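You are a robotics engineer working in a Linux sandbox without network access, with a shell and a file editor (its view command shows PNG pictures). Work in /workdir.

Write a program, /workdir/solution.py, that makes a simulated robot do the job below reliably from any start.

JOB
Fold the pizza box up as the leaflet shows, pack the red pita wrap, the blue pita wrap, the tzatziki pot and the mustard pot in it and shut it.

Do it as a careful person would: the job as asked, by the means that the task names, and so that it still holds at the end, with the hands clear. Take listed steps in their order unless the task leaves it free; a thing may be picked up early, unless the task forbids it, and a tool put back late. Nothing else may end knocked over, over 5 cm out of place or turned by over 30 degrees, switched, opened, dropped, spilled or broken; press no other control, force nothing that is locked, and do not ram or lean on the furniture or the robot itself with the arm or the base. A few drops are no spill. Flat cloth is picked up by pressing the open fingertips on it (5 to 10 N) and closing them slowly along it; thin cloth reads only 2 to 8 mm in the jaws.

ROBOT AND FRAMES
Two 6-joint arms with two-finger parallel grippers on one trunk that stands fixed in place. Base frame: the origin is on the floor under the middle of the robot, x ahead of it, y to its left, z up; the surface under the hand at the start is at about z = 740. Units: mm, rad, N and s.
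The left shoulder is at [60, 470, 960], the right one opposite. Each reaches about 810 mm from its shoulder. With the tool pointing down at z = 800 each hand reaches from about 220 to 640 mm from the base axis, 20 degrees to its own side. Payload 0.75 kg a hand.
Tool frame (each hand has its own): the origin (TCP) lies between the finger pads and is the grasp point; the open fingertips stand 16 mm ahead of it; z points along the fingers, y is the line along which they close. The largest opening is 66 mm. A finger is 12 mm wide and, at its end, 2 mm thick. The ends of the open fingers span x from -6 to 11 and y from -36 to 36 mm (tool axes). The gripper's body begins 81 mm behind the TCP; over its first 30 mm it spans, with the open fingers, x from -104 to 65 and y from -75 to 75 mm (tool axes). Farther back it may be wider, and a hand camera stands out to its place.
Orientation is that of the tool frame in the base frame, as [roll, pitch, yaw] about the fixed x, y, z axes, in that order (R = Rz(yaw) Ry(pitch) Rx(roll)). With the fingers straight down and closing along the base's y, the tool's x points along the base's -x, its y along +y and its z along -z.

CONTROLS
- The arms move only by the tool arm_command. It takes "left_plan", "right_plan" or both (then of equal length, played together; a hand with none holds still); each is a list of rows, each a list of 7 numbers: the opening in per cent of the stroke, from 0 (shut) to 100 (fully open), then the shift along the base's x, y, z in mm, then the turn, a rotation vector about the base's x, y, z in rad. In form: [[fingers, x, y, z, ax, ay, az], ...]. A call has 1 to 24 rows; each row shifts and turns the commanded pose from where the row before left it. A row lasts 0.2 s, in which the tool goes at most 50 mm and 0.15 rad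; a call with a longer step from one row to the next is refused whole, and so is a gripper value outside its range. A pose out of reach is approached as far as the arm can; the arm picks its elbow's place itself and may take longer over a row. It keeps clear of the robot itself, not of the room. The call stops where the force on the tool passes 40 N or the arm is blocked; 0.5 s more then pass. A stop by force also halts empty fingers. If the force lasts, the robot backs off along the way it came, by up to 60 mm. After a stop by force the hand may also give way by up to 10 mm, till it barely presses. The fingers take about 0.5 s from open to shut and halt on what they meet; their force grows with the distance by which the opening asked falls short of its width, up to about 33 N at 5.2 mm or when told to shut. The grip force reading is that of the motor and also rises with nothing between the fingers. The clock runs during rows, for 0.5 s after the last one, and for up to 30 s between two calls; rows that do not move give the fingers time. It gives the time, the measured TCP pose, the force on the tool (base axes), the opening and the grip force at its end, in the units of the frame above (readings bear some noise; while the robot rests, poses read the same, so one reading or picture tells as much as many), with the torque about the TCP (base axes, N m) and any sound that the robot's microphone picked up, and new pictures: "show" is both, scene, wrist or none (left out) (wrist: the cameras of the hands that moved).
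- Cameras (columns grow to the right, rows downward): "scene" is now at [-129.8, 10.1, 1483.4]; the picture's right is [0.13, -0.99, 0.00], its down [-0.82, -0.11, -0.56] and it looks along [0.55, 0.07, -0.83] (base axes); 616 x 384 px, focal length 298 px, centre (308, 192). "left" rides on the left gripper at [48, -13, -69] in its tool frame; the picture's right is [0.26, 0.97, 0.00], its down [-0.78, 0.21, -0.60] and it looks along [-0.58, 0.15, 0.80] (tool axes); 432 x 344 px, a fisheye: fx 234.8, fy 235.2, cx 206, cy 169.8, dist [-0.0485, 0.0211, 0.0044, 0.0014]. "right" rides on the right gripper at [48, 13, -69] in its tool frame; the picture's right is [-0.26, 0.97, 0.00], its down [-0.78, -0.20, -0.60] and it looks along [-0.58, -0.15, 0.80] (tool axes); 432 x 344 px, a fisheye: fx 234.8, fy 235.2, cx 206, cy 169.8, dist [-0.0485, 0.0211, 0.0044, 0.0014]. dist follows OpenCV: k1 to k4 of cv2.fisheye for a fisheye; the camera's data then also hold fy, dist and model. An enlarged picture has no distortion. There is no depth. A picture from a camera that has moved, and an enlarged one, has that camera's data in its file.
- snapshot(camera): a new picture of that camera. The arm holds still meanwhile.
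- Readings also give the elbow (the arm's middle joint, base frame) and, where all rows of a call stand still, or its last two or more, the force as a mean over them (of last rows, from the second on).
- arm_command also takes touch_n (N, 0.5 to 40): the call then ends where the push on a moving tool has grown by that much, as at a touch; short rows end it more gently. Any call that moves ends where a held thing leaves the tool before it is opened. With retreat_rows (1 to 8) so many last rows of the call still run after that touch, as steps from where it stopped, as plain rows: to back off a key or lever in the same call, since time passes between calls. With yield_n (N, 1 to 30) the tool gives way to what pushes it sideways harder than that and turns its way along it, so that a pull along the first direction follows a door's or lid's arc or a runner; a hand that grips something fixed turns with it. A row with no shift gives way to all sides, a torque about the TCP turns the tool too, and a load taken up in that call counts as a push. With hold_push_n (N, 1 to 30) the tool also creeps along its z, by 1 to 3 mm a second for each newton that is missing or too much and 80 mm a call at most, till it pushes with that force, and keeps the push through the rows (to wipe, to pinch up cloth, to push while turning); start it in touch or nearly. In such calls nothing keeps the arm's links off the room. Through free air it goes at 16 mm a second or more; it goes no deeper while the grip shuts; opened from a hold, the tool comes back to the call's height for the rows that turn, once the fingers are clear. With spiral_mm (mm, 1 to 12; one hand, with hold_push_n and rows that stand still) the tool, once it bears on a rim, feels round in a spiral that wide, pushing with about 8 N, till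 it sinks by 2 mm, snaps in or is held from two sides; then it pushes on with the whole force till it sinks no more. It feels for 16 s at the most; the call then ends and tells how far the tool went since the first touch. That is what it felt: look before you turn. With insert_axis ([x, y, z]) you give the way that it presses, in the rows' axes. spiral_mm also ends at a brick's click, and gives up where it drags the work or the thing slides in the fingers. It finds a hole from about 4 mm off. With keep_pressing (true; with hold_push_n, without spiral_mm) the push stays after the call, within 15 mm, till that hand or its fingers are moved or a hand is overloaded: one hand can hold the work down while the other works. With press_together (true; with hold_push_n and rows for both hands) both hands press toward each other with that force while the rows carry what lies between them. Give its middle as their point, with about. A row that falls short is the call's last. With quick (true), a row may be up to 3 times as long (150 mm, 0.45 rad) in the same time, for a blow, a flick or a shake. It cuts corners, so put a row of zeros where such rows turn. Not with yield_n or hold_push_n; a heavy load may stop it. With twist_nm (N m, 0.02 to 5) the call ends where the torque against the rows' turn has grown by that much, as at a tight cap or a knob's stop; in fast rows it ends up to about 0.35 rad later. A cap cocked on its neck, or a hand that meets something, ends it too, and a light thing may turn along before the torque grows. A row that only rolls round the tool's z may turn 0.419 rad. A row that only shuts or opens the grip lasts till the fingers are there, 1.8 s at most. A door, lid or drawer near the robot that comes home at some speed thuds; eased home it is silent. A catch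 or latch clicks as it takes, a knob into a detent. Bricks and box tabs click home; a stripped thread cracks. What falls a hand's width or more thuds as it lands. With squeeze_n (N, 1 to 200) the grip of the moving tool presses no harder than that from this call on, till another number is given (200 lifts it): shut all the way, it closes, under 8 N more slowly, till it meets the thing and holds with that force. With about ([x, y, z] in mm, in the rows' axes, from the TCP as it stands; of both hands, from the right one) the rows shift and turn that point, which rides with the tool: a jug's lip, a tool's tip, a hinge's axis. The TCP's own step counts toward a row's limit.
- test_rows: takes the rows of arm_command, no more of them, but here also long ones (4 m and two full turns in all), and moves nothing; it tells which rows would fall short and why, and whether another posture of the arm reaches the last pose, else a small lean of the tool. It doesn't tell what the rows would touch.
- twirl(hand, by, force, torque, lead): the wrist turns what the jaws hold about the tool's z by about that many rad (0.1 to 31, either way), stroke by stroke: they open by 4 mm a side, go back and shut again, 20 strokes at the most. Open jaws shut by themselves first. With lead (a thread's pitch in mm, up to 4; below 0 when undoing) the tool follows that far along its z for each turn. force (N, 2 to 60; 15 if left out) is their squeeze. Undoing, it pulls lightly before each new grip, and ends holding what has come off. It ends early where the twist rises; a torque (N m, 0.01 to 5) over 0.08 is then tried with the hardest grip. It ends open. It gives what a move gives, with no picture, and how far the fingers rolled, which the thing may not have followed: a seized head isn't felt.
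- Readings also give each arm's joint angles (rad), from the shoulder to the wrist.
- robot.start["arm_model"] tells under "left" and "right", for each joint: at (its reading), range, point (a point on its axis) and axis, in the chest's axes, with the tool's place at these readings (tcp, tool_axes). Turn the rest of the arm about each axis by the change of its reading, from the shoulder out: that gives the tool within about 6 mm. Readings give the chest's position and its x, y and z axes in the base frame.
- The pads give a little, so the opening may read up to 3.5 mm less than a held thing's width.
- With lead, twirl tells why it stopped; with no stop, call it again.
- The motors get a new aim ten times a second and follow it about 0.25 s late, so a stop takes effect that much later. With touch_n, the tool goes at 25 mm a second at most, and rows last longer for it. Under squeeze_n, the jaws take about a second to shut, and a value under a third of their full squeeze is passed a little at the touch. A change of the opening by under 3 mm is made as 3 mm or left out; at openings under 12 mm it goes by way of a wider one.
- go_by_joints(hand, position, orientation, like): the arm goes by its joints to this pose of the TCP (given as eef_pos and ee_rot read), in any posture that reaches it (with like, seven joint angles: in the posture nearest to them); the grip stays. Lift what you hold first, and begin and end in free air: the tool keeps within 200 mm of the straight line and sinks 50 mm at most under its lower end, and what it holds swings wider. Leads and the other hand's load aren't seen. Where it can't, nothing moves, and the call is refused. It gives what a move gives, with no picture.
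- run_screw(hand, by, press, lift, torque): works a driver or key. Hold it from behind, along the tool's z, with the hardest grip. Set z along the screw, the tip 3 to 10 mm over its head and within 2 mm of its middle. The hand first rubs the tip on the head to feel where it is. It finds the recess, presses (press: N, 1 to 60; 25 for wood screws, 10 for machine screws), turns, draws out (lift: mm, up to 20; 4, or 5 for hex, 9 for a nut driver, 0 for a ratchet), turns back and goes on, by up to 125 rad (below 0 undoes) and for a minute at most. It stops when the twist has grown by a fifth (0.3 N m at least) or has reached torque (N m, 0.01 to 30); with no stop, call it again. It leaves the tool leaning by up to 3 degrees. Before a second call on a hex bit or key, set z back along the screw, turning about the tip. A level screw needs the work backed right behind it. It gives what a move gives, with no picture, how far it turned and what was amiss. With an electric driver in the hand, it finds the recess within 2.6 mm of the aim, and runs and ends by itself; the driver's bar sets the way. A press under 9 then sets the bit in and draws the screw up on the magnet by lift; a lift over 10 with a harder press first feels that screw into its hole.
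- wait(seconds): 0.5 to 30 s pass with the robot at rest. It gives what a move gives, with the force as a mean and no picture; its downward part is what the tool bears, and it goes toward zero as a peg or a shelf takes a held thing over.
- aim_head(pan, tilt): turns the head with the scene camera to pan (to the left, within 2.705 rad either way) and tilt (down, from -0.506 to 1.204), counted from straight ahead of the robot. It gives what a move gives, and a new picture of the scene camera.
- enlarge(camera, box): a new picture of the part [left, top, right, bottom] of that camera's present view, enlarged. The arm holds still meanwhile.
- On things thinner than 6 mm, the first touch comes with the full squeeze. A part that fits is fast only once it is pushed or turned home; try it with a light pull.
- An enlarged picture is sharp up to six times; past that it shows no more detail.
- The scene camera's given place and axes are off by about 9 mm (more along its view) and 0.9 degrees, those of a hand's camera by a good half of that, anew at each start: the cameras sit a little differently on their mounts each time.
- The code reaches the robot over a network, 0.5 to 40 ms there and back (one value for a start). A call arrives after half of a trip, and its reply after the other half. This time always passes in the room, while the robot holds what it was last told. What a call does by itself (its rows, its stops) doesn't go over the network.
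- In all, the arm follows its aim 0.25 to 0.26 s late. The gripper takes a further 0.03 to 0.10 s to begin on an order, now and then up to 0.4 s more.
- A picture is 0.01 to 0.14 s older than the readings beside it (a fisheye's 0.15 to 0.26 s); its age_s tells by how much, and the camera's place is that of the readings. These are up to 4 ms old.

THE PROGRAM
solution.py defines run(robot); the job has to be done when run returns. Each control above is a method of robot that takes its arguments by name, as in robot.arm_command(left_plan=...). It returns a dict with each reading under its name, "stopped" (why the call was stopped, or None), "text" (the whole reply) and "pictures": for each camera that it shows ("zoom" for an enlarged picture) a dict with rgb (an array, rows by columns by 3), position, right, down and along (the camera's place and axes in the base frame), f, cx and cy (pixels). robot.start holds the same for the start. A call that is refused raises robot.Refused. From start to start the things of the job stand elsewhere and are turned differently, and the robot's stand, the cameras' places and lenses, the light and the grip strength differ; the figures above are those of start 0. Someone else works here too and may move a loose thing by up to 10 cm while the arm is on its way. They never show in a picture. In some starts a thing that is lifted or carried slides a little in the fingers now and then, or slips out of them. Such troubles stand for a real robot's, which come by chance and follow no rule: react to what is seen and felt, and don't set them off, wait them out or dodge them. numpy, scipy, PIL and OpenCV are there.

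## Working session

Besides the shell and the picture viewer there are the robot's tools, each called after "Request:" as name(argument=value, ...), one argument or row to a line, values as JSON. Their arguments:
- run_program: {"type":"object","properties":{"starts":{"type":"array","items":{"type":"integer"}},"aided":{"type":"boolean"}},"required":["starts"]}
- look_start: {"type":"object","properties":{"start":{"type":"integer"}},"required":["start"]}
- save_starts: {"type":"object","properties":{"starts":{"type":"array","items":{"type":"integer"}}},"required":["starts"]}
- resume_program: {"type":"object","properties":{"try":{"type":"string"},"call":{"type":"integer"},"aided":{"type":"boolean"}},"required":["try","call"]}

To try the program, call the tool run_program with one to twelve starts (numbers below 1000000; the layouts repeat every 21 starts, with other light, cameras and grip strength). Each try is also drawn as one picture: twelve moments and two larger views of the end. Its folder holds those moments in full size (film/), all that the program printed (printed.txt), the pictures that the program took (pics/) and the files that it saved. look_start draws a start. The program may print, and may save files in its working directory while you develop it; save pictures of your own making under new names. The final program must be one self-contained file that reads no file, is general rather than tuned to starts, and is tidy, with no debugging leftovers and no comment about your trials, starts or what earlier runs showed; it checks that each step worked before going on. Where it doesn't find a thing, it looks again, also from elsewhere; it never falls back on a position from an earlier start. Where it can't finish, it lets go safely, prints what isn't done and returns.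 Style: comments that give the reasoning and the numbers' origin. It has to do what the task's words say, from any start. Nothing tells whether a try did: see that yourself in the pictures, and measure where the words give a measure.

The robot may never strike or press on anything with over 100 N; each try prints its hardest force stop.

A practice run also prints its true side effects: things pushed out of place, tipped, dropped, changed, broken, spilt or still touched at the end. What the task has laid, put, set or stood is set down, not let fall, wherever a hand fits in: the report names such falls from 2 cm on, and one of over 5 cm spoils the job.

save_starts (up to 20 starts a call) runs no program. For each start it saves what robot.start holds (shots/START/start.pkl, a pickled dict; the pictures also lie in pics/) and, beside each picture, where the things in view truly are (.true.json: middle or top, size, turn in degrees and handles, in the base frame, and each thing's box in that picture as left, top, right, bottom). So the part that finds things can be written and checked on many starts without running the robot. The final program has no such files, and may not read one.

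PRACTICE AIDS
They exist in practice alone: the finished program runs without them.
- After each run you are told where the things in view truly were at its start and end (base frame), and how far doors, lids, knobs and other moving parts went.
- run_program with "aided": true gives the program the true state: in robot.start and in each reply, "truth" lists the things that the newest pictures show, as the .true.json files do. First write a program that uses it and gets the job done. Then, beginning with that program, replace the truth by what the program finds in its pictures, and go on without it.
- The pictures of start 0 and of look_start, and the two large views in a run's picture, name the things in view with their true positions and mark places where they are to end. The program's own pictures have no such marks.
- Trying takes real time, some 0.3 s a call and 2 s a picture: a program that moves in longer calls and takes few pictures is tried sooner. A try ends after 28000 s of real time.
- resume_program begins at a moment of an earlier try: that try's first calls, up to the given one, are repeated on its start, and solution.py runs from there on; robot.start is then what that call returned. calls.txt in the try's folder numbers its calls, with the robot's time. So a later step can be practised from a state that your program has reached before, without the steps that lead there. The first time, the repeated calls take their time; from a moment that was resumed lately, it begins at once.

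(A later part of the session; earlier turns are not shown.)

```bash
cd /workdir && wc -l src/*.py && cat src/a_geometry.py src/b_vision.py
```

```text
  209 src/a_geometry.py
  249 src/b_vision.py
  107 src/b_wares.py
  175 src/c_arms.py
  105 src/d_watch.py
  171 src/e_bench.py
  226 src/f_carry.py
  526 src/g_fold.py
   35 src/h_run.py
    8 src/x_collect.py
   73 src/z_debug.py
 1884 total
"""Fold a pizza box as its leaflet shows, pack two wraps and two pots in it and shut it.

Units are mm, N and s. Angles of creases and of the tool are in degrees, joint angles and
rotation vectors in rad.

The box frame has its origin on the table under the middle of the box's floor. Y points to
the front wall and X to the far side; the box is worked on with X along the robot's x.
"""
from collections import namedtuple
from contextlib import suppress
from itertools import product

import cv2
import numpy as np
from scipy.ndimage import map_coordinates
from scipy.optimize import least_squares
from scipy.spatial.transform import Rotation


# ------------------------------------------------------------------------------ geometry

def vec(*values):
    return np.array(values[0] if len(values) == 1 else values, float)


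rad, deg, norm = np.radians, np.degrees, np.linalg.norm
EX, EY, UP = np.eye(3)
TABLE = 740.0


def unit(v):
    return vec(v) / norm(v)


def rot(v):
    """Matrix of a rotation vector."""
    return cv2.Rodrigues(vec(v))[0]


def rotvec(R):
    return Rotation.from_matrix(R).as_rotvec()


def turn(axis, degrees):
    return rot(axis * rad(degrees))


def axes(z, y):
    """Tool axes with the fingers along z, closing as nearly as possible along y."""
    z = unit(z)
    y = unit(y - z * (z @ y))
    return np.stack([np.cross(y, z), y, z], 1)


def tool(closing, lean=(1, 0), tilt=0):
    """Tool axes with the fingers pointing down and, by tilt, in the level direction lean."""
    z = unit([*lean, 0]) * np.sin(rad(tilt)) - UP * np.cos(rad(tilt))
    return axes(z, vec(*closing, 0))


def leaning(lean, tilt):
    """As tool, with the jaws closing across the lean and the hand's bulky side uppermost."""
    return tool((-lean[1], lean[0]), lean, tilt)


# ------------------------------------------------------------------------------ the arms

SIDE = {'left': 1, 'right': -1}
SHOULDER = {hand: vec(60, 470 * side, 960) for hand, side in SIDE.items()}
# Link lengths and joint ranges as robot.start["arm_model"] gives them.
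UPPER_ARM, ELBOW_OFFSET, FOREARM, HAND = 300.0, 59.55, 300.0, 199.7
JOINT_MIN = vec(-3.054, -1.815, 0.035, -3.054, -1.832, -3.054)
JOINT_MAX = vec(3.054, 1.221, 3.106, 3.054, 2.199, 3.054)
LINK_TO_TOOL = vec([0, 0, 1], [0, 1, 0], [-1, 0, 0])
STROKE = 66.0
TIP = vec(2, 0, 16)     # middle of the shut fingertips, in tool axes
# Corners of the gripper's body, of its camera bracket and of the wrist, in tool axes.
HAND_CORNERS = vec([(x, y, z) for x in (-30, 30) for y in (-75, 75) for z in (-66, -100)]
                   + [(x, y, z) for x in (-112, 65) for y in (-25, 25) for z in (-80, -135)]
                   + [(x, y, -230) for x in (-32, 32) for y in (-32, 32)] + [TIP])


def forward(hand, q, jacobian=False):
    """Position and axes of the TCP at the joint angles q, or the Jacobian there."""
    s = -SIDE[hand]
    waist = rot(UP * s * q[0])
    elbow = SHOULDER[hand] + waist @ rot(EY * q[1]) @ vec(ELBOW_OFFSET, 0, UPPER_ARM)
    forearm = waist @ rot(EY * (q[1] + q[2] - np.pi / 2))
    wrist = elbow + forearm[:, 0] * FOREARM
    bent = forearm @ rot(EX * s * q[3]) @ rot(EY * q[4])
    p = wrist + bent[:, 0] * HAND
    if not jacobian:
        return p, bent @ rot(EX * s * q[5]) @ LINK_TO_TOOL
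    about = vec(s * UP, waist[:, 1], waist[:, 1], s * forearm[:, 0], bent[:, 1], s * bent[:, 0])
    at = vec(SHOULDER[hand], SHOULDER[hand], elbow, wrist, wrist, wrist)
    return np.c_[np.cross(about, p - at), about].T


def inverse(hand, p, R):
    """Joint angles (elbow up) for a pose of the TCP, or None beyond the arm's length."""
    s = -SIDE[hand]
    w = p - R[:, 2] * HAND - SHOULDER[hand]
    yaw, r, d = np.arctan2(w[1], w[0]), np.hypot(w[0], w[1]), norm(w)
    upper = np.hypot(UPPER_ARM, ELBOW_OFFSET)
    if d > upper + FOREARM - 0.5:
        return None
    rise = np.arctan2(w[2], r) + np.arccos((upper ** 2 + d * d - FOREARM ** 2) / (2 * upper * d))
    shoulder = np.pi / 2 - rise - np.arctan2(ELBOW_OFFSET, UPPER_ARM)
    pitch = np.arctan2(upper * np.sin(rise) - w[2], r - upper * np.cos(rise))
    M = (rot(UP * yaw) @ rot(EY * pitch)).T @ R @ LINK_TO_TOOL.T
    return vec(s * yaw, shoulder, pitch + np.pi / 2 - shoulder, s * np.arctan2(M[1, 0], -M[2, 0]),
               np.arccos(np.clip(M[0, 0], -1, 1)), s * np.arctan2(M[0, 1], M[0, 2]))


def slack(hand, p, R):
    """How far, in about rad, a pose is from a joint's limit, a stretched arm or a straight wrist."""
    q = inverse(hand, p, R)
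    if q is None:
        return -9.0
    stretch = (590 - norm(p - R[:, 2] * HAND - SHOULDER[hand])) / 150
    return min(stretch, (q - JOINT_MIN).min(), (JOINT_MAX - q).min(), q[4] - 0.2)


def surroundings(p, R):
    """By how much the hand keeps off the robot's platform, which reaches to x = 165 and z = 830,
    and off the strip along the table's back in which the leaflet stands, leaning backwards."""
    x, y, z = (HAND_CORNERS @ R.T + p).T
    return (np.maximum(x - 195, z - 880).min(),
            np.max([615 + 0.3 * (z - TABLE) - x, y - 200, -480 - y, z - 1030], 0).min())


def read_pose(reply, hand):
    """Pose of the TCP as the motors' readings give it."""
    return vec(reply[hand + '_eef_pos']), Rotation.from_euler('xyz', reply[hand + '_ee_rot']).as_matrix()


# ------------------------------------------------------------------------------ the blank

CARD = 3.2      # thickness
Panel = namedtuple('Panel', 'parent hinge out corners')


def blank_panels():
    """The blank's panels as measured flat: each with the panel it hangs on, a point of that
    crease, the direction from the crease to its free edge, and its corners."""
    def both(half):
        return half + [(-x, y) for x, y in half[::-1]]

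    panels = {
        'floor': (None, (0, 0), (0, 1), both([(101.5, 106.5), (101.5, -106.5)])),
        'front wall': ('floor', (0, 106.5), (0, 1), both([(103, 155.7), (103, 106.5)])),
        'wall top': ('front wall', (0, 155.7), (0, 1), both([(99.6, 162.4), (99.8, 155.7)])),
        'inner wall': ('wall top', (0, 162.4), (0, 1),
                       both([(40, 211), (41, 214), (73, 214), (74, 211), (96.5, 211), (99.6, 162.4)])),
        'back wall': ('floor', (0, -106.5), (0, -1), both([(103, -106.5), (103, -155.6)])),
        'lid': ('back wall', (0, -155.6), (0, -1), both([(98.3, -155.6), (98.3, -359.5)])),
        'lid flap': ('lid', (0, -358.6), (0, -1), both([(91.8, -358.6), (80.5, -400.5)]))}
    for side, s in (('far', 1), ('near', -1)):
        def mirror(corners):
            return [(s * x, y) for x, y in corners][::s]

        wall = side + ' side'
        panels[wall] = ('floor', (s * 101.5, 0), (s, 0),
                        mirror([(151.2, 104), (151.2, -104), (101.5, -104), (101.5, 104)]))
        panels[side + ' front ear'] = (wall, (s * 127, 103.3), (0, 1), mirror(
            [(105, 164.5), (140.5, 164.5), (149.7, 144), (149.7, 103.3), (104.7, 103.3)]))
        panels[side + ' back ear'] = (wall, (s * 127, -103.3), (0, -1), mirror(
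            [(149.7, -103.3), (149.7, -141), (140.5, -161), (104.5, -161), (104.7, -103.3)]))
        panels[side + ' wing'] = ('lid', (s * 97, -270), (s, 0), mirror(
            [(97, -162.5), (108, -167), (119, -178), (130, -193), (138.2, -208), (138.2, -337.5), (97, -352.5)]))
    return {name: Panel(parent, vec(*hinge, CARD / 2), vec(*out, 0), vec(corners))
            for name, (parent, hinge, out, corners) in panels.items()}


PANELS = blank_panels()
CREASES = [name for name in PANELS if name != 'floor']


def placed(name, angles):
    """Rotation and shift that take a panel from the flat blank to its place in the box frame.
    The angle "tipped" turns the whole box backwards about the back wall's crease."""
    panel = PANELS[name]
    if panel.parent is None:
        R, hinge = turn(EX, angles.get('tipped', 0)), PANELS['back wall'].hinge
        return R, hinge - R @ hinge
    R0, t0 = placed(panel.parent, angles)
    angle = angles.get(name, 0) + (angles.get('tipped', 0) if name == 'back wall' else 0)
    R = turn(vec(panel.out[1], -panel.out[0], 0), angle)
    return R0 @ R, R0 @ (panel.hinge - R @ panel.hinge) + t0


def box_frame(state):
    """Axes and origin of the box frame in the base frame."""
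    return turn(UP, state['yaw']), vec(state['x'], state['y'], TABLE)


def rim(corners, step=4):
    """Points along a clockwise polygon, its direction at each, and which are clear of a corner."""
    points, along, plain = [], [], []
    for a, b in zip(corners, np.roll(corners, -1, 0)):
        n = int(norm(b - a) / step) + 1
        points += [a + (b - a) * k / n for k in range(n)]
        along += [unit(b - a)] * n
        plain += [k > 0 for k in range(n)]
    flat = np.zeros(len(points))
    return np.c_[points, flat], np.c_[along, flat], np.array(plain)


RIMS = {name: rim(panel.corners) for name, panel in PANELS.items()}


# ------------------------------------------------------------------------------ seeing
#
# All that is estimated lives in one dictionary, the state: the box's x, y and yaw, the angle
# of each crease, the error of each camera's mount and the offset of each joint's reading.

MOUNT = {camera: [(camera, 'mount', i) for i in range(6)] for camera in ('scene', *SIDE)}
OFFSET = {hand: [(hand, 'joint', i) for i in range(6)] for hand in SIDE}
CARD_COLOUR = vec(0.77, 0.64, 0.49)     # of the card, with the white table as 1


def values(state, keys):
    return vec([state.get(key, 0.0) for key in keys])


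def sample(image, uv):
    return map_coordinates(image, [uv[..., 1], uv[..., 0]], order=1, mode='nearest')


class Picture:
    """A picture with its camera's model."""

    def __init__(self, camera, data, reply=None):
        self.camera, self.data = camera, data
        self.position = vec(data['position'])
        self.axes = vec(data['right'], data['down'], data['along']).T
        self.size = vec(data['rgb'].shape[1::-1])
        if camera in SIDE:
            p, R = read_pose(reply, camera)
            self.joints = inverse(camera, p, R)
            self.position, self.axes = R.T @ (self.position - p), R.T @ self.axes

    def pose(self, state):
        """Place and axes of the camera, corrected by the state."""
        p, R = self.position, self.axes
        if self.camera in SIDE:
            tcp, hand = forward(self.camera, self.joints + values(state, OFFSET[self.camera]))
            p, R = tcp + hand @ p, hand @ R
        error = values(state, MOUNT[self.camera])
        return p + R @ error[:3], R @ rot(error[3:])

    def project(self, points, pose):
        c, d = self.data, (points - pose[0]) @ pose[1]
        if c.get('model') == 'fisheye':
            r = np.hypot(d[..., 0], d[..., 1]) + 1e-9
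            angle = np.minimum(np.arctan2(r, d[..., 2]), 1.7)
            scale = angle * np.polyval([*c['dist'][::-1], 1], angle ** 2) / r
        else:
            scale = 1 / d[..., 2]
        return d[..., :2] * scale[..., None] * (c['f'], c.get('fy', c['f'])) + (c['cx'], c['cy'])

    def shows(self, uv, margin=4):
        return ((uv > margin) & (uv < self.size - 1 - margin)).all(-1)

    def colours_at(self, points, state):
        uv = self.project(points, self.pose(state))
        u, v = uv[self.shows(uv)].astype(int).T
        return self.data['rgb'][v, u].astype(float)

    def balance(self, white):
        """Work out what the fits go by, given this camera's colour of the table."""
        self.rgb = cv2.GaussianBlur(self.data['rgb'] / white, (0, 0), 0.7).astype(np.float32)
        r, g, b = np.moveaxis(self.rgb, 2, 0)
        light = self.rgb.mean(2)
        # Red less blue blurs linearly, so it places edges; its share of the light is the same
        # in the shade, so it tells card from table.
        self.brown = (r - b) / (CARD_COLOUR[0] - CARD_COLOUR[2])
        share = (r - b) / (r + b + 0.03)
        self.card = np.clip((share - 0.11) / 0.08, 0, 1)
        # Nothing can be said of what lies behind the robot. It is as black as a deep shadow,
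        # but reaches into the picture from outside.
        black = (light < 0.13) | ((light < 0.27) & (share < 0.15))
        black = cv2.morphologyEx(black.astype(np.uint8), cv2.MORPH_OPEN, np.ones((4, 4)))
        _, parts = cv2.connectedComponents(np.pad(cv2.dilate(black, np.ones((7, 7))), 1, constant_values=1))
        self.hidden = (parts[1:-1, 1:-1] == parts[0, 0]).astype(np.float32)
        # The flutes make a cut edge look dashed, also in front of other card.
        log = np.log(light + 0.05)
        self.dashes = cv2.GaussianBlur(np.abs(log - cv2.medianBlur(log, 5)), (0, 0), 1)
        return self


def panel_frames(state, names=PANELS):
    R0, t0 = box_frame(state)
    return {name: (R0 @ R, R0 @ t + t0) for name in names for R, t in [placed(name, state)]}


def faces(state, eye):
    """For each panel, the rim of the face that is turned to the eye: flat, and in the base frame."""
    found = {}
    for name, (R, t) in panel_frames(state).items():
        flat = RIMS[name][0] + UP * CARD * ((eye - t) @ R[:, 2] > CARD / 2)
        found[name] = flat, flat @ R.T + t, R
    return found


def filled(polygons, size):
    mask = np.zeros((int(size[1]), int(size[0])), np.uint8)
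    for polygon in polygons:
        cv2.fillPoly(mask, [np.round(np.clip(polygon, -2000, 3000) * 16).astype(np.int32)], 1, shift=4)
    return mask


def silhouette(picture, state):
    pose = picture.pose(state)
    return filled([picture.project(face[1], pose) for face in faces(state, pose[0]).values()], picture.size)


def match_edges(picture, state, reach):
    """Look across the box's expected outline, up to reach pixels, for the edge of the card.
    Gives (panel, flat points, pixels found, their normals) per panel, and the number sought."""
    pose = picture.pose(state)
    mask = silhouette(picture, state).astype(np.float32)
    steps = np.arange(-reach - 2, reach + 2.1, 0.5)
    matches, sought = [], 0
    for name, (flat, points, R) in faces(state, pose[0]).items():
        uv = picture.project(points, pose)
        along = picture.project(points + RIMS[name][1] @ R.T, pose) - uv
        normal = np.c_[along[:, 1], -along[:, 0]] / (norm(along, axis=1)[:, None] + 1e-9)
        normal *= np.sign((pose[0] - points[0]) @ R[:, 2])
        keep = RIMS[name][2] & picture.shows(uv) & (sample(picture.hidden, uv) == 0)
        keep &= (sample(mask, uv + 2.5 * normal) == 0) & (sample(mask, uv + 5 * normal) == 0)
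        if not keep.any():
            continue
        flat, uv, normal = flat[keep], uv[keep], normal[keep]
        line = uv[:, None] + steps[:, None] * normal[:, None]
        brown = sample(picture.brown, line)
        drop = np.zeros_like(brown)
        drop[:, 3:-3] = brown[:, :-6] - brown[:, 6:]
        drop[(sample(picture.hidden, line) > 0) | (sample(picture.card, line + 4.5 * normal[:, None]) > 0.7)] = 0
        best = np.clip((drop * (1 - 0.4 * (steps / reach) ** 2)).argmax(1), 1, len(steps) - 2)
        a, b, c = (drop[np.arange(len(best)), best + k] for k in (-1, 0, 1))
        offset = steps[best] + 0.5 * np.clip(0.5 * (a - c) / (a - 2 * b + c - 1e-9), -1, 1)
        good = (b > 0.15) & (a > 0) & (c > 0)
        matches.append((name, flat[good], (uv + offset[:, None] * normal)[good], normal[good]))
        sought += len(uv)
    return matches, sought


def misfit(picture, matches, state, frames):
    """How many pixels each matched point of the outline lies off the edge found for it. High
    points count less, as the cameras are calibrated on the table's top."""
    if not matches:
        return np.zeros(0)
    points = np.vstack([flat @ frames[name][0].T + frames[name][1] for name, flat, _, _ in matches])
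    found, normal = (np.vstack([match[k] for match in matches]) for k in (2, 3))
    return ((picture.project(points, picture.pose(state)) - found) * normal).sum(1) / np.hypot(1, (points[:, 2] - TABLE) / 60)


def fit(pictures, state, spread, reaches):
    """Adjust the entries of the state that spread names, each within about that much, till the
    box's outline lies on its edges in the pictures. The search narrows through reaches.
    Gives the new state and, per picture, the share of the outline in view that fits."""
    keys, sigma = list(spread), vec(list(spread.values()))
    start, x = values(state, keys), np.zeros(len(spread))

    def at(x):
        return {**state, **dict(zip(keys, start + sigma * x))}

    def misfits(x):
        trial = at(x)
        frames = panel_frames(trial)
        return [misfit(picture, matches, trial, frames) for picture, (matches, _) in zip(pictures, matched)]

    for reach in reaches:
        matched = [match_edges(picture, at(x), reach) for picture in pictures]
        r = np.concatenate(misfits(x))
        J = np.stack([np.concatenate(misfits(x + 1e-3 * e)) - r for e in np.eye(len(x))], 1) / 1e-3
        noise, step = max(0.5, reach / 5), np.zeros(len(x))
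        for _ in range(6):
            # Cauchy weights drop false matches; about six neighbours share one error.
            weight = 1 / (noise ** 2 + (r + J @ step) ** 2) / 6
            step = -np.linalg.solve(J.T @ (J * weight[:, None]) + np.eye(len(x)), J.T @ (weight * r) + x)
        x += step
    return at(x), [(np.abs(r) < 1.5).sum() / max(sought, 20) for r, (_, sought) in zip(misfits(x), matched)]


def crease_angle(picture, state, name, candidates):
    """Of the candidate angles for a crease, the one that best explains the picture."""
    evidence = (2 * picture.card - 1) * (1 - picture.hidden)
    dashes = np.minimum(picture.dashes, 0.12) * (1 - picture.hidden)
    pose, panel = picture.pose(state), PANELS.get(name)

    def score(angle):
        trial = {**state, name: angle}
        total = (evidence * silhouette(picture, trial)).sum()
        if panel:
            R, t = panel_frames(trial, [name])[name]
            cut = RIMS[name][0][(RIMS[name][0] - panel.hinge) @ panel.out > 8] + UP * CARD / 2
            total += DASH_WEIGHT * sample(dashes, picture.project(cut @ R.T + t, pose)).sum()
        return total

    return float(max(candidates, key=score))


DASH_WEIGHT = 150

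# The table's top as a map of MAP_STEP mm a cell, rows along x and columns along y.
MAP_CORNER, MAP_STEP, MAP_SIZE = vec(90, -660), 3.0, (460, 240)


def table_map(picture, image, state, height=0):
    y, x = np.meshgrid(*(np.arange(n) for n in MAP_SIZE))
    cells = np.dstack([MAP_CORNER + MAP_STEP * np.dstack([x, y]), np.full(x.shape, TABLE + height)])
    uv = picture.project(cells, picture.pose(state)).astype(np.float32)
    return cv2.remap(image, uv[..., 0], uv[..., 1], cv2.INTER_LINEAR)


def search_box(picture, state, yaws):
    """Find the box, folded as the state says, anywhere on the table: card within its outline
    and none in a band around it."""
    evidence = table_map(picture, (2 * picture.card - 1) * (1 - picture.hidden), state)
    evidence = cv2.copyMakeBorder(evidence, *[160] * 4, cv2.BORDER_CONSTANT)
    eye, best = picture.pose(state)[0], (-np.inf,)
    for yaw in yaws:
        trial = {**state, 'yaw': yaw}
        shadows = [eye + (p - eye) * ((TABLE - eye[2]) / (p[:, 2:] - eye[2])) for _, p, _ in faces(trial, eye).values()]
        shape = filled([(p[:, 1::-1] - (state['y'], state['x'])) / MAP_STEP + 160 for p in shadows], (321, 321))
        template = 2.0 * shape - cv2.dilate(shape, np.ones((15, 15)))
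        _, score, _, cell = cv2.minMaxLoc(cv2.matchTemplate(evidence, template.astype(np.float32), cv2.TM_CCORR))
        best = max(best, (score, *(MAP_CORNER + MAP_STEP * vec(cell[::-1])), yaw))
    return {**state, **dict(zip(('x', 'y', 'yaw'), best[1:]))}


def table_white(picture, state):
    """The colour of the white table, which fills most of its place in the picture."""
    grid = vec([(x, y, TABLE) for x in range(260, 640, 10) for y in range(-450, 560, 10)])
    colours = picture.colours_at(grid, state)
    blue = colours[:, 2]
    return np.median(colours[blue > np.percentile(blue, 65)], 0)


def hand_white(pictures, state):
    """A hand camera's colour of the table, from that of the card, which fills most of its view."""
    R, origin = box_frame(state)
    grid = vec([(x, y, CARD) for x in range(-90, 91, 10) for y in range(-330, 170, 10)]) @ R.T + origin
    colours = np.vstack([picture.colours_at(grid, state) for picture in pictures])
    return np.median(colours[colours[:, 0] > np.percentile(colours[:, 0], 45)], 0) / CARD_COLOUR


def calibrate(scene, views, state):
    """Fit the mounts of all cameras and the offsets of all joints to pictures of the flat blank.
    The spreads are the errors that the robot's description gives."""
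    spread = {'x': 20, 'y': 20, 'yaw': 2}
    spread.update(zip(MOUNT['scene'], [8] * 3 + [rad(0.8)] * 3))
    for hand in SIDE:
        spread.update(zip(MOUNT[hand], [4] * 3 + [rad(0.4)] * 3))
        spread.update(zip(OFFSET[hand], rad(vec(0.8, 0.8, 0.8, 2.5, 2, 2))))
    return fit(scene + views, state, spread, (45, 45, 35, 25, 16, 10, 6, 4, 3, 3))
```

```bash
cd /workdir && cat src/g_fold.py
```

```text
# ------------------------------------------------------------------------------ folding
#
# A crease that was held for 7 s springs back to 0.6 of the angle it was bent to, so each panel
# is bent far past upright. A fresh crease takes up to 8 N at the panel's edge, which would
# move the box, so the other hand holds it.

SETTING_TIME = 7
# Where the box's floor lies while its tray is folded and while its lid is: there both arms
# reach all that they must with their wrists off the platform and off the leaflet.
TRAY_PLACE, LID_PLACE = Place(405, 146, (150, -150)), Place(413, 80, (100, -300))
# For each panel that is pried off the table: the hand, a point of the crease, the panel's
# width there, how far inside the crease the inner finger stands, and the outer finger.
PRIES = {'near side': ('left', (-101.5, 0), 49.7, 10, 1),
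         'far side': ('left', (101.5, 45), 49.7, 8, 1),
         'wall top': ('left', (0, 155.7), 55.3, 6.3, 1),
         'near wing': ('right', (-97, -290), 39.7, 12, -1),
         'far wing': ('right', (97, -290), 39.7, 12, -1),
         'lid flap': ('right', (0, -358.6), 41.9, 12, -1)}
TRAY = {name: 90 for name in CREASES if name.endswith(('side', 'ear', 'top', 'front wall', 'inner wall'))}
ON_BACK_WALL = 0, -146
SIGN = {'near': -1, 'far': 1, 'front': 1, 'back': -1}
SQUARE = 16; TUCK = False  #D


class Folder(Carrier):
    """The leaflet's steps."""

    def __init__(self, robot):
        super().__init__(robot)
        self.loosened = set()   # panels that have had their first bend

    def angle(self, name):
        return self.state.get(name, 0)

    def expect(self, angles, spread=8):
        self.state.update(angles)
        self.watch.loose.update(dict.fromkeys(angles, spread))

    def fix(self, angles):
        """Take creases as known that can no longer move."""
        self.state.update(angles)
        self.watch.loose = {name: spread for name, spread in self.watch.loose.items() if name not in angles}

    def read(self, *names, low=-60, high=130):
        """Measure creases in a new picture."""
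        self.watch.look({name: np.arange(low, high, 3.0) for name in names})
        self.watch.loose.update(dict.fromkeys(names, 6))

    def confirm(self, name, least):
        if self.angle(name) < least:
            raise Setback(f'the {name} stands at only {self.angle(name):.0f} degrees')

    def look_around(self):
        self.arms.park(*SIDE, height=240)
        # From here the scene camera has the whole table in view.
        self.watch.aim_head(0.08, 0.95)
        self.watch.survey()

    def move_to(self, place):
        self.withdraw(*SIDE)
        self.watch.look()
        self.clear_way([place, LID_PLACE])
        for _ in range(3):
            if self.off_place(place) > 10:
                self.drag(place)
        if self.off_place(place) > 16:
            raise Setback('the box does not slide into place')

    def settle_at(self, place):
        """Work drifts the box; 16 mm is what the arms' reach allows."""
        self.watch.look()
        if self.off_place(place) > 16:
            self.move_to(place)

    def pry(self, name):
        """Lift a panel that lies flat, too thin to get a finger under. One fingertip stands on the
        card inside the crease and the other on the table against the panel's edge. The jaws
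        squeeze, too lightly to buckle it, and roll up about the inner tip, so that the edge
        rides on the outer pad; the crease gives way between them."""
        hand, crease, width, inside, outer = PRIES[name]
        arms, out, crease, span = self.arms, PANELS[name].out, vec(*crease, 0), width + inside

        def at(roll, z, shift, press=0, pull=0, gap=span, asked=None):
            c, s = np.cos(rad(roll)), np.sin(rad(roll))
            return self.aim(crease + out * (shift - inside) + UP * z, axes(out * s - UP * c, outer * (out * c + UP * s)),
                            gap if asked is None else asked, -UP * press - out * pull, TIP - EY * outer * gap / 2)

        def tip(finger):
            return self.where(hand, TIP + EY * finger * outer * arms.gap(hand) / 2) - crease

        # Feel the table with the outer tip, 7 mm off the edge, then the card with the inner one.
        self.reach(**{hand: lambda: at(-6, 11.4, 7)})
        log = f'pry {name} {wrist_check(self, hand)}'  #D
        arms.go(hand, at(-6, 5.8, 7), at(-6, 5.8, 7, 14), step=3)
        table = tip(1)[2]
        arms.go(hand, *(at(roll, 2.4, 7, 14) for roll in (-2.5, 0, 0)), step=3, swing=0.03)
        card = tip(-1)[2]
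        level = deg(np.arcsin((table - card) / span)) - 0.1
        log += f' zo={table:.1f} zi={card:.1f} out={tip(1) @ out - width:.1f}'  #D
        # Slide the outer tip along the table up to the edge.
        arms.go(hand, at(level - 2, card + 2, 7, 4), at(level - 2, card + 2, -2, 4, 2), step=2, swing=0.03)
        for pull in (4, 6, 8):
            log += f' {tip(1) @ out - width:.1f}/{tip(1)[2] - table:.1f}'  #D
            if tip(1) @ out - width > -0.5:
                arms.go(hand, at(level - 2, card + 2, -2, 4, pull), step=2)
        shift = tip(1) @ out - width
        arms.go(hand, at(level - 2, card + 2, shift, 12, 3), at(level, card, shift, 23, 12), swing=0.02)

        def pinch(roll, gap=span):
            return at(roll, card, shift, 23, 6 if again else 12, gap, asked=span - 22)

        # At first the edge sits on the very end of the pad and creeps off it, so the first bend is
        # small and brief. It leaves the edge some mm up, for a second bend with a safer hold.
        wide = min(STROKE, span + 6)
        bends = [(False, 15, 22, 9, span - 10, 1), (True, 8, 38, 16, span - 16, 3)]
        for again, squeeze, bend, rows, least_gap, time in bends[name in self.loosened:]:
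            if again:
                level += 1
                arms.go(hand, at(level, card, shift, 12, 0, wide), at(level, card, shift, 23, 0, wide), swing=0.06)
            arms.go(hand, *[pinch(level)] * 4, step=2, squeeze_n=squeeze)
            for _ in range(5):
                before = arms.gap(hand)
                arms.wait(0.5)
                if before - arms.gap(hand) < 0.3:
                    break
            log += f' | seat d={-tip(-1) @ out:.0f} g={arms.gap(hand)}'  #D
            for _ in range(0 if again else 4):
                # Both tips have to be down, or the outer one slips over the edge.
                outer_up, inner_up = tip(1)[2] - table, tip(-1)[2] - card
                log += f' {outer_up:.1f}/{inner_up:.1f}'  #D
                if outer_up < 0.15 and inner_up < 0.25:
                    break
                level -= np.clip(1.3 * deg((outer_up - inner_up) / span), -0.7, 0.7)
                arms.go(hand, pinch(level), pinch(level))
            arms.go(hand, *(pinch(roll, span - again * roll / 6) for roll in np.linspace(level, bend, rows + 1)[1:]), swing=0.07)
            holds = arms.gap(hand) > least_gap
            log += f' [{bend}: g={arms.gap(hand)} d={-tip(-1) @ out:.0f}'  #D
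            if holds:
                arms.wait(time)
            log += f' {arms.gap(hand)}]'  #D
            # The inner tip stays where it is while the jaws open.
            gaps = [*np.arange(arms.gap(hand) + 4, wide - 2, 5), wide]
            arms.go(hand, Aim(push=-8 * UP), *(at(bend, card, shift, 8, 0, gap) for gap in gaps))
            log += ' ' + peek(self, name)  #D
            if not holds:
                self.loosened.discard(name)
                break
            self.loosened.add(name)
        note(arms, log)  #D
        arms.go(hand, *(at(roll, card + dz, 0, gap=STROKE) for roll, dz in ((bend, 0), (bend, 10), (0.6 * bend, 50))),
                squeeze_n=200)
        arms.park(hand)
        self.expect({name: 25 * holds})
        self.read(name, low=0, high=60)

    def raise_edge(self, name, least=18):
        for _ in range(3):
            if self.angle(name) < least:
                if name.endswith('wing'):
                    self.square_lid()
                self.pry(name)
        self.confirm(name, least)

    def square_lid(self):
        """Work on the wings swings the lid about the pinned tray, in the end out of the arm's reach.
        A finger against the end of the pried flap swings it back."""
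        def at(x):
            return self.aim((np.sign(way) * (x - 90), -381, 6), tool((1, 0)))

        self.watch.look()
        way = self.errand(-381 * EY, LID_PLACE)[0]
        if abs(way) > SQUARE:
            self.reach(right=lambda: at(-12))
            self.arms.go('right', at(abs(way) + 2), step=4)
            note(self.arms, 'square', way, self.arms.lag('right'), vec(self.arms.reply['right_wrist_force']))  #D
            self.withdraw('right')
            self.watch.look()

    def stroke(self, hand, name, spot, R, finger, sink, start, end, force, most, tolerance):
        """Bend a pried panel over to the angle end with the inside of one finger on its free edge,
        pushing harder, up to most, till it is there. Hold it and let it back."""
        arms = self.arms

        def at(angle, force=0, inward=0):
            aim = self.on(name, {name: angle}, spot, R, force, finger, 60, sink)
            return aim._replace(push=aim.push - box_frame(self.state)[0] @ placed(name, {name: angle})[0] @ PANELS[name].out * inward)

        def outside():
            return at(start)._replace(p=at(start).p + box_frame(self.state)[0] @ PANELS[name].out * 10)

        self.reach(**{hand: outside})
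        # While the panel is low, a push towards the crease keeps the finger against its edge.
        arms.go(hand, *(at(angle, np.interp(angle, (start, start + 20, 130, end), (1.5, 3.5, 5, force)),
                           np.interp(angle, (50, 70), (5, 0))) for angle in [*range(start, end, 6), end]), step=6)
        for _ in range(8):
            push = arms.aim[hand].push
            short = arms.lag(hand) @ unit(push)
            if short < tolerance or norm(push) >= most:
                break
            arms.go(hand, *[Aim(push=push + unit(push) * np.clip(1.2 * short, 2, 6))] * 2)
        note(arms, f'stroke {name} short={short:.1f} F={norm(push):.0f} {peek(self, name)}')  #D
        arms.wait(SETTING_TIME)
        arms.go(hand, *(at(angle) for angle in range(end, int(0.5 * end), -12)), step=8)
        arms.lift(hand, 60)
        arms.park(hand)

    def side_tool(self, side):
        return tool((-1, 0), (0, -1), 15 if side == 'far' else 0)

    def pry_side(self, side):
        self.settle_at(TRAY_PLACE)
        self.raise_edge(side + ' side')

    def fold_side(self, side):
        name, sign = side + ' side', SIGN[side]
        self.pry_side(side)
        self.hold((0, -90))
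        self.stroke('left', name, (sign * 151.2, 50), self.side_tool(side), -sign, 15, 22, 163, 14, 30, 0.7)
        # Bent that far, the wall sets its ears on the flat card and so turns them outwards.
        self.expect({name: 95, side + ' front ear': -40, side + ' back ear': -40})
        self.read(name, low=0)
        self.confirm(name, 78)

    def fold_ear(self, side, end):
        """Turn an ear in with one finger, while the other finger backs the side wall."""
        arms, wall, name, sx, sy = self.arms, side + ' side', f'{side} {end} ear', SIGN[side], SIGN[end]
        # The hand leans more for the far back ear, which it would not reach otherwise.
        lean = ((0.5, -0.87), 22) if name == 'far back ear' else ((1, 0), 8)
        bend, gap = (138 if end == 'front' else 152), 56

        def at(angle, wall_angle, force=0, off=0):
            # The fingers sink as they go, so that their friction keeps the tray down. If it
            # tipped backwards, a back ear would catch on the edge of the back wall.
            spot = sx * np.interp(angle, (-50, 30), (133, 124)), sy * 144
            angles = {wall: wall_angle, name: angle}
            wall_R, wall_t = placed(wall, angles)
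            for heading in rad(np.arange(75, -70, -1)):
                R = tool(sy * vec(sx * np.sin(heading), sy * np.cos(heading)), *lean)
                p, normal = against(name, angles, spot, R, sy, gap)
                other = (p - normal * off + finger_points(-sy, gap) @ R.T - wall_t) @ wall_R
                if other[sx * other[:, 0] < 151.2, 2].min() < CARD + off:
                    break
            return self.on(name, angles, spot, R, force, sy, gap, off=off)

        self.settle_at(TRAY_PLACE)
        self.read(name)
        start, upright = int(min(self.angle(name), 50)) - 10, self.angle(wall)
        self.hold((0, -90) if end == 'front' else (0, -290))
        self.reach(left=lambda: at(start, upright, off=8))
        # The wall is drawn out to 84 degrees: past 93, the ear's corner catches on the floor.
        arms.go('left', *(at(angle, np.interp(angle, (start, start + 35), (upright, 84)), 1.5)
                          for angle in [*range(start + 10, bend, 10), bend]), step=6)
        note(arms, f'ear {name} from {start} {upright:.0f} lag={arms.lag("left")} {peek(self, name)}')  #D
        arms.wait(SETTING_TIME)
        arms.go('left', *(at(angle, np.interp(angle, (60, 110), (96, 86))) for angle in range(bend, 60, -12)), step=8)
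        arms.lift('left', 60)
        self.withdraw(*(('left',) if end == 'front' else SIDE))
        self.expect({name: 82, wall: 85})
        self.read(name)
        self.confirm(name, 62)

    def straighten_side(self, side):
        """Nudge a side wall upright, so that its ear stands behind the rising front wall."""
        name, sign = side + ' side', SIGN[side]

        def at(angle, force=0):
            return self.on(name, {name: angle}, (sign * 151.2, 60), self.side_tool(side), force, -sign, 60, 15)

        self.reach(left=lambda: at(68))
        self.arms.go('left', at(80), *[at(95, 3)] * 3, step=4)
        self.arms.go('left', at(80), step=4)
        self.arms.lift('left', 60)
        self.expect({name: 90})

    def raise_front(self):
        """Take the pried inner wall between the jaws and pull the front wall up by it."""
        arms = self.arms

        def scoop(y, z):
            return self.aim((0, y, z), axes(vec(0, -1, -1), vec(0, 1, -1)), 26, point=TIP + 13 * EY)

        def grip(wall, curl, gap):
            # The lower pad stays on the card while the jaws are open.
            R, t = placed('inner wall', {'front wall': wall, 'wall top': 0.4 * curl, 'inner wall': 0.6 * curl})
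            point = TIP + EY * max(gap - CARD, 0) / 2
            return self.aim(R @ vec(0, 196, CARD / 2) + t, axes(-R[:, 1], -R[:, 2]), gap, point=point)

        self.settle_at(TRAY_PLACE)
        if self.angle('front wall') < 8:
            self.raise_edge('wall top', 8)
            self.settle_at(TRAY_PLACE)
        self.hold((0, -30), flipped=True)
        for side in ('near', 'far'):
            self.straighten_side(side)
        self.reach(left=lambda: scoop(222, 4))
        arms.go('left', scoop(199, 3.5), step=4)
        arms.go('left', scoop(199, 10), scoop(196, 18), grip(0, 45, 26), step=4)
        arms.go('left', *(grip(0, 45, gap) for gap in (20, 14, 8, 0, 0, 0)), step=4)
        note(arms, f'front grip {arms.gap("left")} {peek(self, "inner wall")}')  #D
        arms.go('left', *(grip(wall, np.interp(wall, (0, 60, 94), (45, 20, 10)), 0) for wall in range(4, 95, 6)),
                step=6, swing=0.06)
        note(arms, f'front raised {arms.gap("left")} {arms.lag("left")} {peek(self, "front wall")}')  #D
        arms.wait(SETTING_TIME)
        arms.go('left', *(grip(wall, 10, 0) for wall in range(88, 55, -6)), *[Aim(gap=20)] * 3, step=6, swing=0.06)
        self.withdraw('left')
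        self.expect({'front wall': 49, 'wall top': 10, 'inner wall': 20})
        self.read('front wall', low=0)
        if self.angle('front wall') < 35:
            self.read('front wall', 'wall top', low=0, high=60)
        self.confirm('front wall', 35)

    def roll_front(self):
        """Roll the inner wall over the ears with the outer finger, then pinch it home: the inner
        finger stays outside the front wall and so takes the force."""
        arms = self.arms

        def at(wall, curl, gap=None, force=0, tilt=0, off=0):
            angles, R = {'front wall': wall, 'wall top': curl / 2, 'inner wall': curl / 2}, tool((0, 1), (0, -1), tilt)
            if gap is None:
                gap = 110 - (against('inner wall', angles, (0, 198), R, -1)[0] + R @ TIP)[1]
            return self.on('inner wall', angles, (0, 198), R, force, -1, gap, off=off)

        def astride(gap, z, asked=None):
            return self.aim((0, 109 - gap / 2, z), tool((0, 1)), gap if asked is None else asked)

        self.hold((0, -30), flipped=True)
        self.reach(left=lambda: at(53, 10, 50, 0, 20, 12))
        arms.go('left', *(at(53 + 37 * k, 10 + 25 * k, 50, 3 * k, 20) for k in np.linspace(0, 1, 9)), step=5)
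        arms.go('left', *(at(90, curl, 50, 6, np.interp(curl, (35, 90), (20, 0))) for curl in range(42, 106, 7)), step=5)
        arms.go('left', *(at(90, curl, None, 3 if curl > 130 else 6) for curl in (112, 120, 128, 136, 143, 150)), step=5)
        note(arms, f'rolled {arms.lag("left")} {peek(self, "")}')  #D
        arms.go('left', astride(34, 18), astride(39, 11), astride(39, 8), step=4)
        mark(self, 'pinch_home')  #D
        self.pinch_home()

    def pinch_home(self):
        arms = self.arms

        def astride(gap, z, asked=None, force=0):
            return self.aim((0, 109 - gap / 2, z), tool((0, 1)), gap if asked is None else asked, -UP * force)

        try:
            arms.go('left', *(astride(gap, z) for gap, z in ((35, 8), (31, 8), (27, 8), (23, 8), (19, 9), (15, 10))),
                    *[astride(9, 11, 0)] * 4)
        except Setback as s:
            note(arms, 'pinch stop', s)  #D
            arms.go('left', *[astride(9, 11, 0)] * 4)
        note(arms, f'pinch {arms.gap("left")} {self.where("left")} {peek(self, "")}')  #D
        arms.wait(2)
        arms.go('left', *[astride(9, 11, 0)] * 3, squeeze_n=8)
        note(arms, f'light {arms.gap("left")} {self.where("left")} {peek(self, "")}')  #D
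        arms.go('left', astride(9, 3.2, 0, 8), *[astride(9, 3.2, 0, 14)] * 3, step=2)
        note(arms, f'rubbed {arms.gap("left")} {self.where("left")} {peek(self, "")}')  #D
        arms.go('left', *[astride(9, 8, 46)] * 4, squeeze_n=200)
        note(arms, f'opened {arms.gap("left")} {self.where("left")} {peek(self, "")}')  #D
        arms.lift('left', 70)
        self.withdraw(*SIDE)
        self.fix(TRAY)
        self.watch.look()

    def latch(self):
        """Press the rolled wall down, so that its two tabs are right home in the floor."""
        def at(z, force=0):
            return self.aim((0, 102.5, z), tool((1, 0)), 0, -UP * force)

        self.reach(left=lambda: at(62))
        self.arms.go('left', at(53), at(52, 14), *[at(51, 24)] * 3, step=3)
        note(self.arms, f'press {self.where("left")} {peek(self, "")}')  #D
        self.arms.lift('left', 40)
        self.arms.park('left')
        if self.arms.clicks < 2:
            raise Setback('the tabs have not both clicked')

    def on_front(self, tipped, force=0, off=0):
        """The left fingertips on the outside of the front wall of the tipped tray."""
        R, t = placed('floor', {'tipped': tipped})
        return self.aim(R @ vec(0, 109.6 + off, 34) + t, tool((0, 1), (0, -1), 45), 0, -R[:, 1] * force)

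    def tip_up(self):
        """Fold the back wall up by tipping the tray onto it. The lid stays flat on the table, where
        its wings and flap can be pried, and the left hand pins the box by the tray's top."""
        arms = self.arms
        if self.held_at != ON_BACK_WALL:
            self.settle_at(LID_PLACE)
            self.hold(ON_BACK_WALL, flipped=True)
        self.read('tipped', low=0, high=100)
        start = min(int(self.angle('tipped')), 85)
        self.reach(self.tallest() + 70, left=lambda: self.on_front(start, off=10))
        arms.go('left', self.on_front(start), *[self.on_front(start, 8)] * 2, step=4)
        arms.go('left', *(self.on_front(angle, 8) for angle in [*range(start + 5, 90, 5), 90]), step=10)
        self.expect({'tipped': 90})
        self.read('tipped', low=0, high=100)
        self.confirm('tipped', 75)
        self.fix({'tipped': 90})
        self.held_at = 'left'
        self.recover()

    def recover(self):
        """A stop by force ends all pushing. While the tray is tipped, one hand has to go on pinning."""
        if self.held_at == 'left' and self.angle('tipped'):
            self.arms.go('left', self.on_front(90, 24)._replace(p=None, R=None))
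            self.withdraw('right')
        elif self.held_at == ON_BACK_WALL:
            self.arms.go('right', Aim(push=-24 * UP))
            self.withdraw('left')
        else:
            super().recover()

    def fold_rim(self, name):
        """Fold the lid's flap far enough to drop in behind the front wall, or a wing not quite
        upright: pressing against the sides, the wings are what keeps the lid shut."""
        self.raise_edge(name)
        if name == 'lid flap':
            self.stroke('right', name, (0, -400.5), tool((0, 1)), -1, 10, 30, 170, 8, 14, 1)
        else:
            sign = SIGN[name.split()[0]]
            self.square_lid()
            self.stroke('right', name, (sign * 136.7, -240), tool((1, 0), (0, 1), 25), sign, 10, 30, 134, 6, 12, 1.5)
        rest = 102 if name == 'lid flap' else 81
        self.expect({name: rest})
        self.read(name, low=0)
        self.confirm(name, rest - 20)
        self.fix({name: rest})

    def let_go_safely(self):
        for step in (self.recover, self.lower_tray) if self.angle('tipped') else (self.recover,):
            with suppress(Setback):
                step()
        with suppress(Setback):
            self.withdraw(*SIDE)

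    def lower_tray(self):
        """Let the tray down again, with the lid pinned so that it cannot fall."""
        def on_lid(tilt, force=0, angle=0):
            R = leaning((0.3, 0.95), tilt)
            return self.aim((0, -106.5 - 95 * np.cos(rad(angle)), on_card(R) + 95 * np.sin(rad(angle))), R, 0, -UP * force)

        arms = self.arms
        if self.angle('tipped'):
            self.reach(right=lambda: on_lid(35, angle=5))
            arms.go('right', on_lid(35), on_lid(35, 15), step=6)
            arms.go('left', *(self.on_front(angle, 3) for angle in range(90, -1, -5)), self.on_front(0, off=15), step=8)
            self.held_at, self.state['tipped'] = None, 0
            self.expect({'back wall': 35, 'lid': 0}, 5)
            note(arms, f'lowered {peek(self, "")}')  #D
            # The lid rises after the fingers, and its flap would catch a leaning hand.
            arms.go('right', *(on_lid(tilt, 6) for tilt in range(35, -1, -5)),
                    *(on_lid(0, 0, angle) for angle in range(0, 50, 5)), step=5)
        arms.park(*SIDE, height=self.tallest() + 45)
        self.read('back wall', low=0, high=70)

    def on_lid(self, swing, force=0, off=0):
        """The right fingertips on the outside of the lid, near its end. The swing is the sum of the
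        back wall's angle and the lid's: 180 degrees when shut."""
        angles = {'back wall': min(swing, 90), 'lid': max(swing - 90, 0)}
        spot = 0, np.interp(swing, (60, 100), (-348, -338))
        return self.on('lid', angles, spot, leaning((0.3, 0.95), 45), force, off=off)

    def swing_lid(self, start, end, force=2, step=5):
        self.arms.go('right', *(self.on_lid(swing, force) for swing in [*np.arange(start, end, 4), end]), step=step)
        note(self.arms, f'lid {end} {self.arms.lag("right")} {peek(self, "")}')  #D

    def tuck_flap(self):
        """Lower the lid through the last degrees with a left fingertip pressing the flap in."""
        def on_flap(swing, flap):
            return self.on('lid flap', {'back wall': 90, 'lid': swing - 90, 'lid flap': flap}, (0, -382), leaning((0, -1), 55))

        self.arms.go('right', self.on_lid(163), step=4)
        self.reach(left=lambda: on_flap(163, 60))
        self.arms.go('left', on_flap(163, 85), on_flap(163, 108), step=3)
        note(self.arms, f'tuck {self.arms.lag("left")} {peek(self, "")}')  #D
        self.arms.move({'left': [on_flap(swing, 108) for swing in range(164, 172)],
                        'right': [self.on_lid(swing, 3) for swing in range(164, 172)]}, step=3)
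        note(self.arms, f'tucked {self.arms.lag("left")} {peek(self, "")}')  #D
        self.withdraw('left')

    def shut(self):
        """Swing the lid over with the right fingertips. The left hand holds the tray by its front
        wall till the lid is past upright, and then makes way for the flap."""
        arms = self.arms

        def on_wall(gap, rise=0):
            return self.aim((0, 103.2, 44 + rise), tool((0, 1)), gap, point=np.zeros(3))

        def behind_lid():
            aim = self.on_lid(start, off=15)
            return aim._replace(p=aim.p - box_frame(self.state)[0] @ EY * 40 * (start < 90))

        self.read('back wall', 'lid', low=-3, high=94)
        start = self.angle('back wall') + self.angle('lid')
        if start < 110:
            self.reach(left=lambda: on_wall(30, 30))
            arms.go('left', on_wall(30), step=6)
            arms.go('left', *[on_wall(0)] * 6, squeeze_n=20)
            note(arms, f'wall grip {arms.gap("left")}')  #D
            self.watch.look()
            self.held_at = 'left'
        self.reach(self.tallest() + 45, right=behind_lid)
        arms.go('right', self.on_lid(start, off=15), step=8)
        if start < 110:
            self.swing_lid(start, 120, 1, 10)
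            arms.go('left', *[on_wall(30)] * 3, on_wall(30, 40), step=10, squeeze_n=200)
            arms.park('left')
        self.held_at = 'right'
        self.expect({'back wall': 80, 'lid': 60})
        self.swing_lid(max(start, 120), 171)
        # A flap that stands too straight lands on the front wall and holds the lid 10 mm higher.
        if arms.lag('right')[2] < -4.5 or TUCK:
            self.tuck_flap()
        self.swing_lid(171, 174)
        if arms.lag('right')[2] < -10:
            raise Setback('the flap does not go in')
        self.swing_lid(174, 180, step=4)
        arms.go('right', *[self.on_lid(180, 6)] * 3, *[self.on_lid(180, 12)] * 3)
        note(arms, f'lid pressed {self.where("right")} {peek(self, "")}')  #D
        arms.wait(SETTING_TIME)
        arms.go('right', self.on_lid(180), self.on_lid(170), self.on_lid(160), step=3)
        self.held_at = None
        arms.park('right', height=210)
        self.expect({'back wall': 90, 'lid': 90}, 2)
        arms.wait(10)
        self.read('lid', low=30, high=96)
        angles(arms, 'END')  #D
        self.confirm('lid', 84)
```

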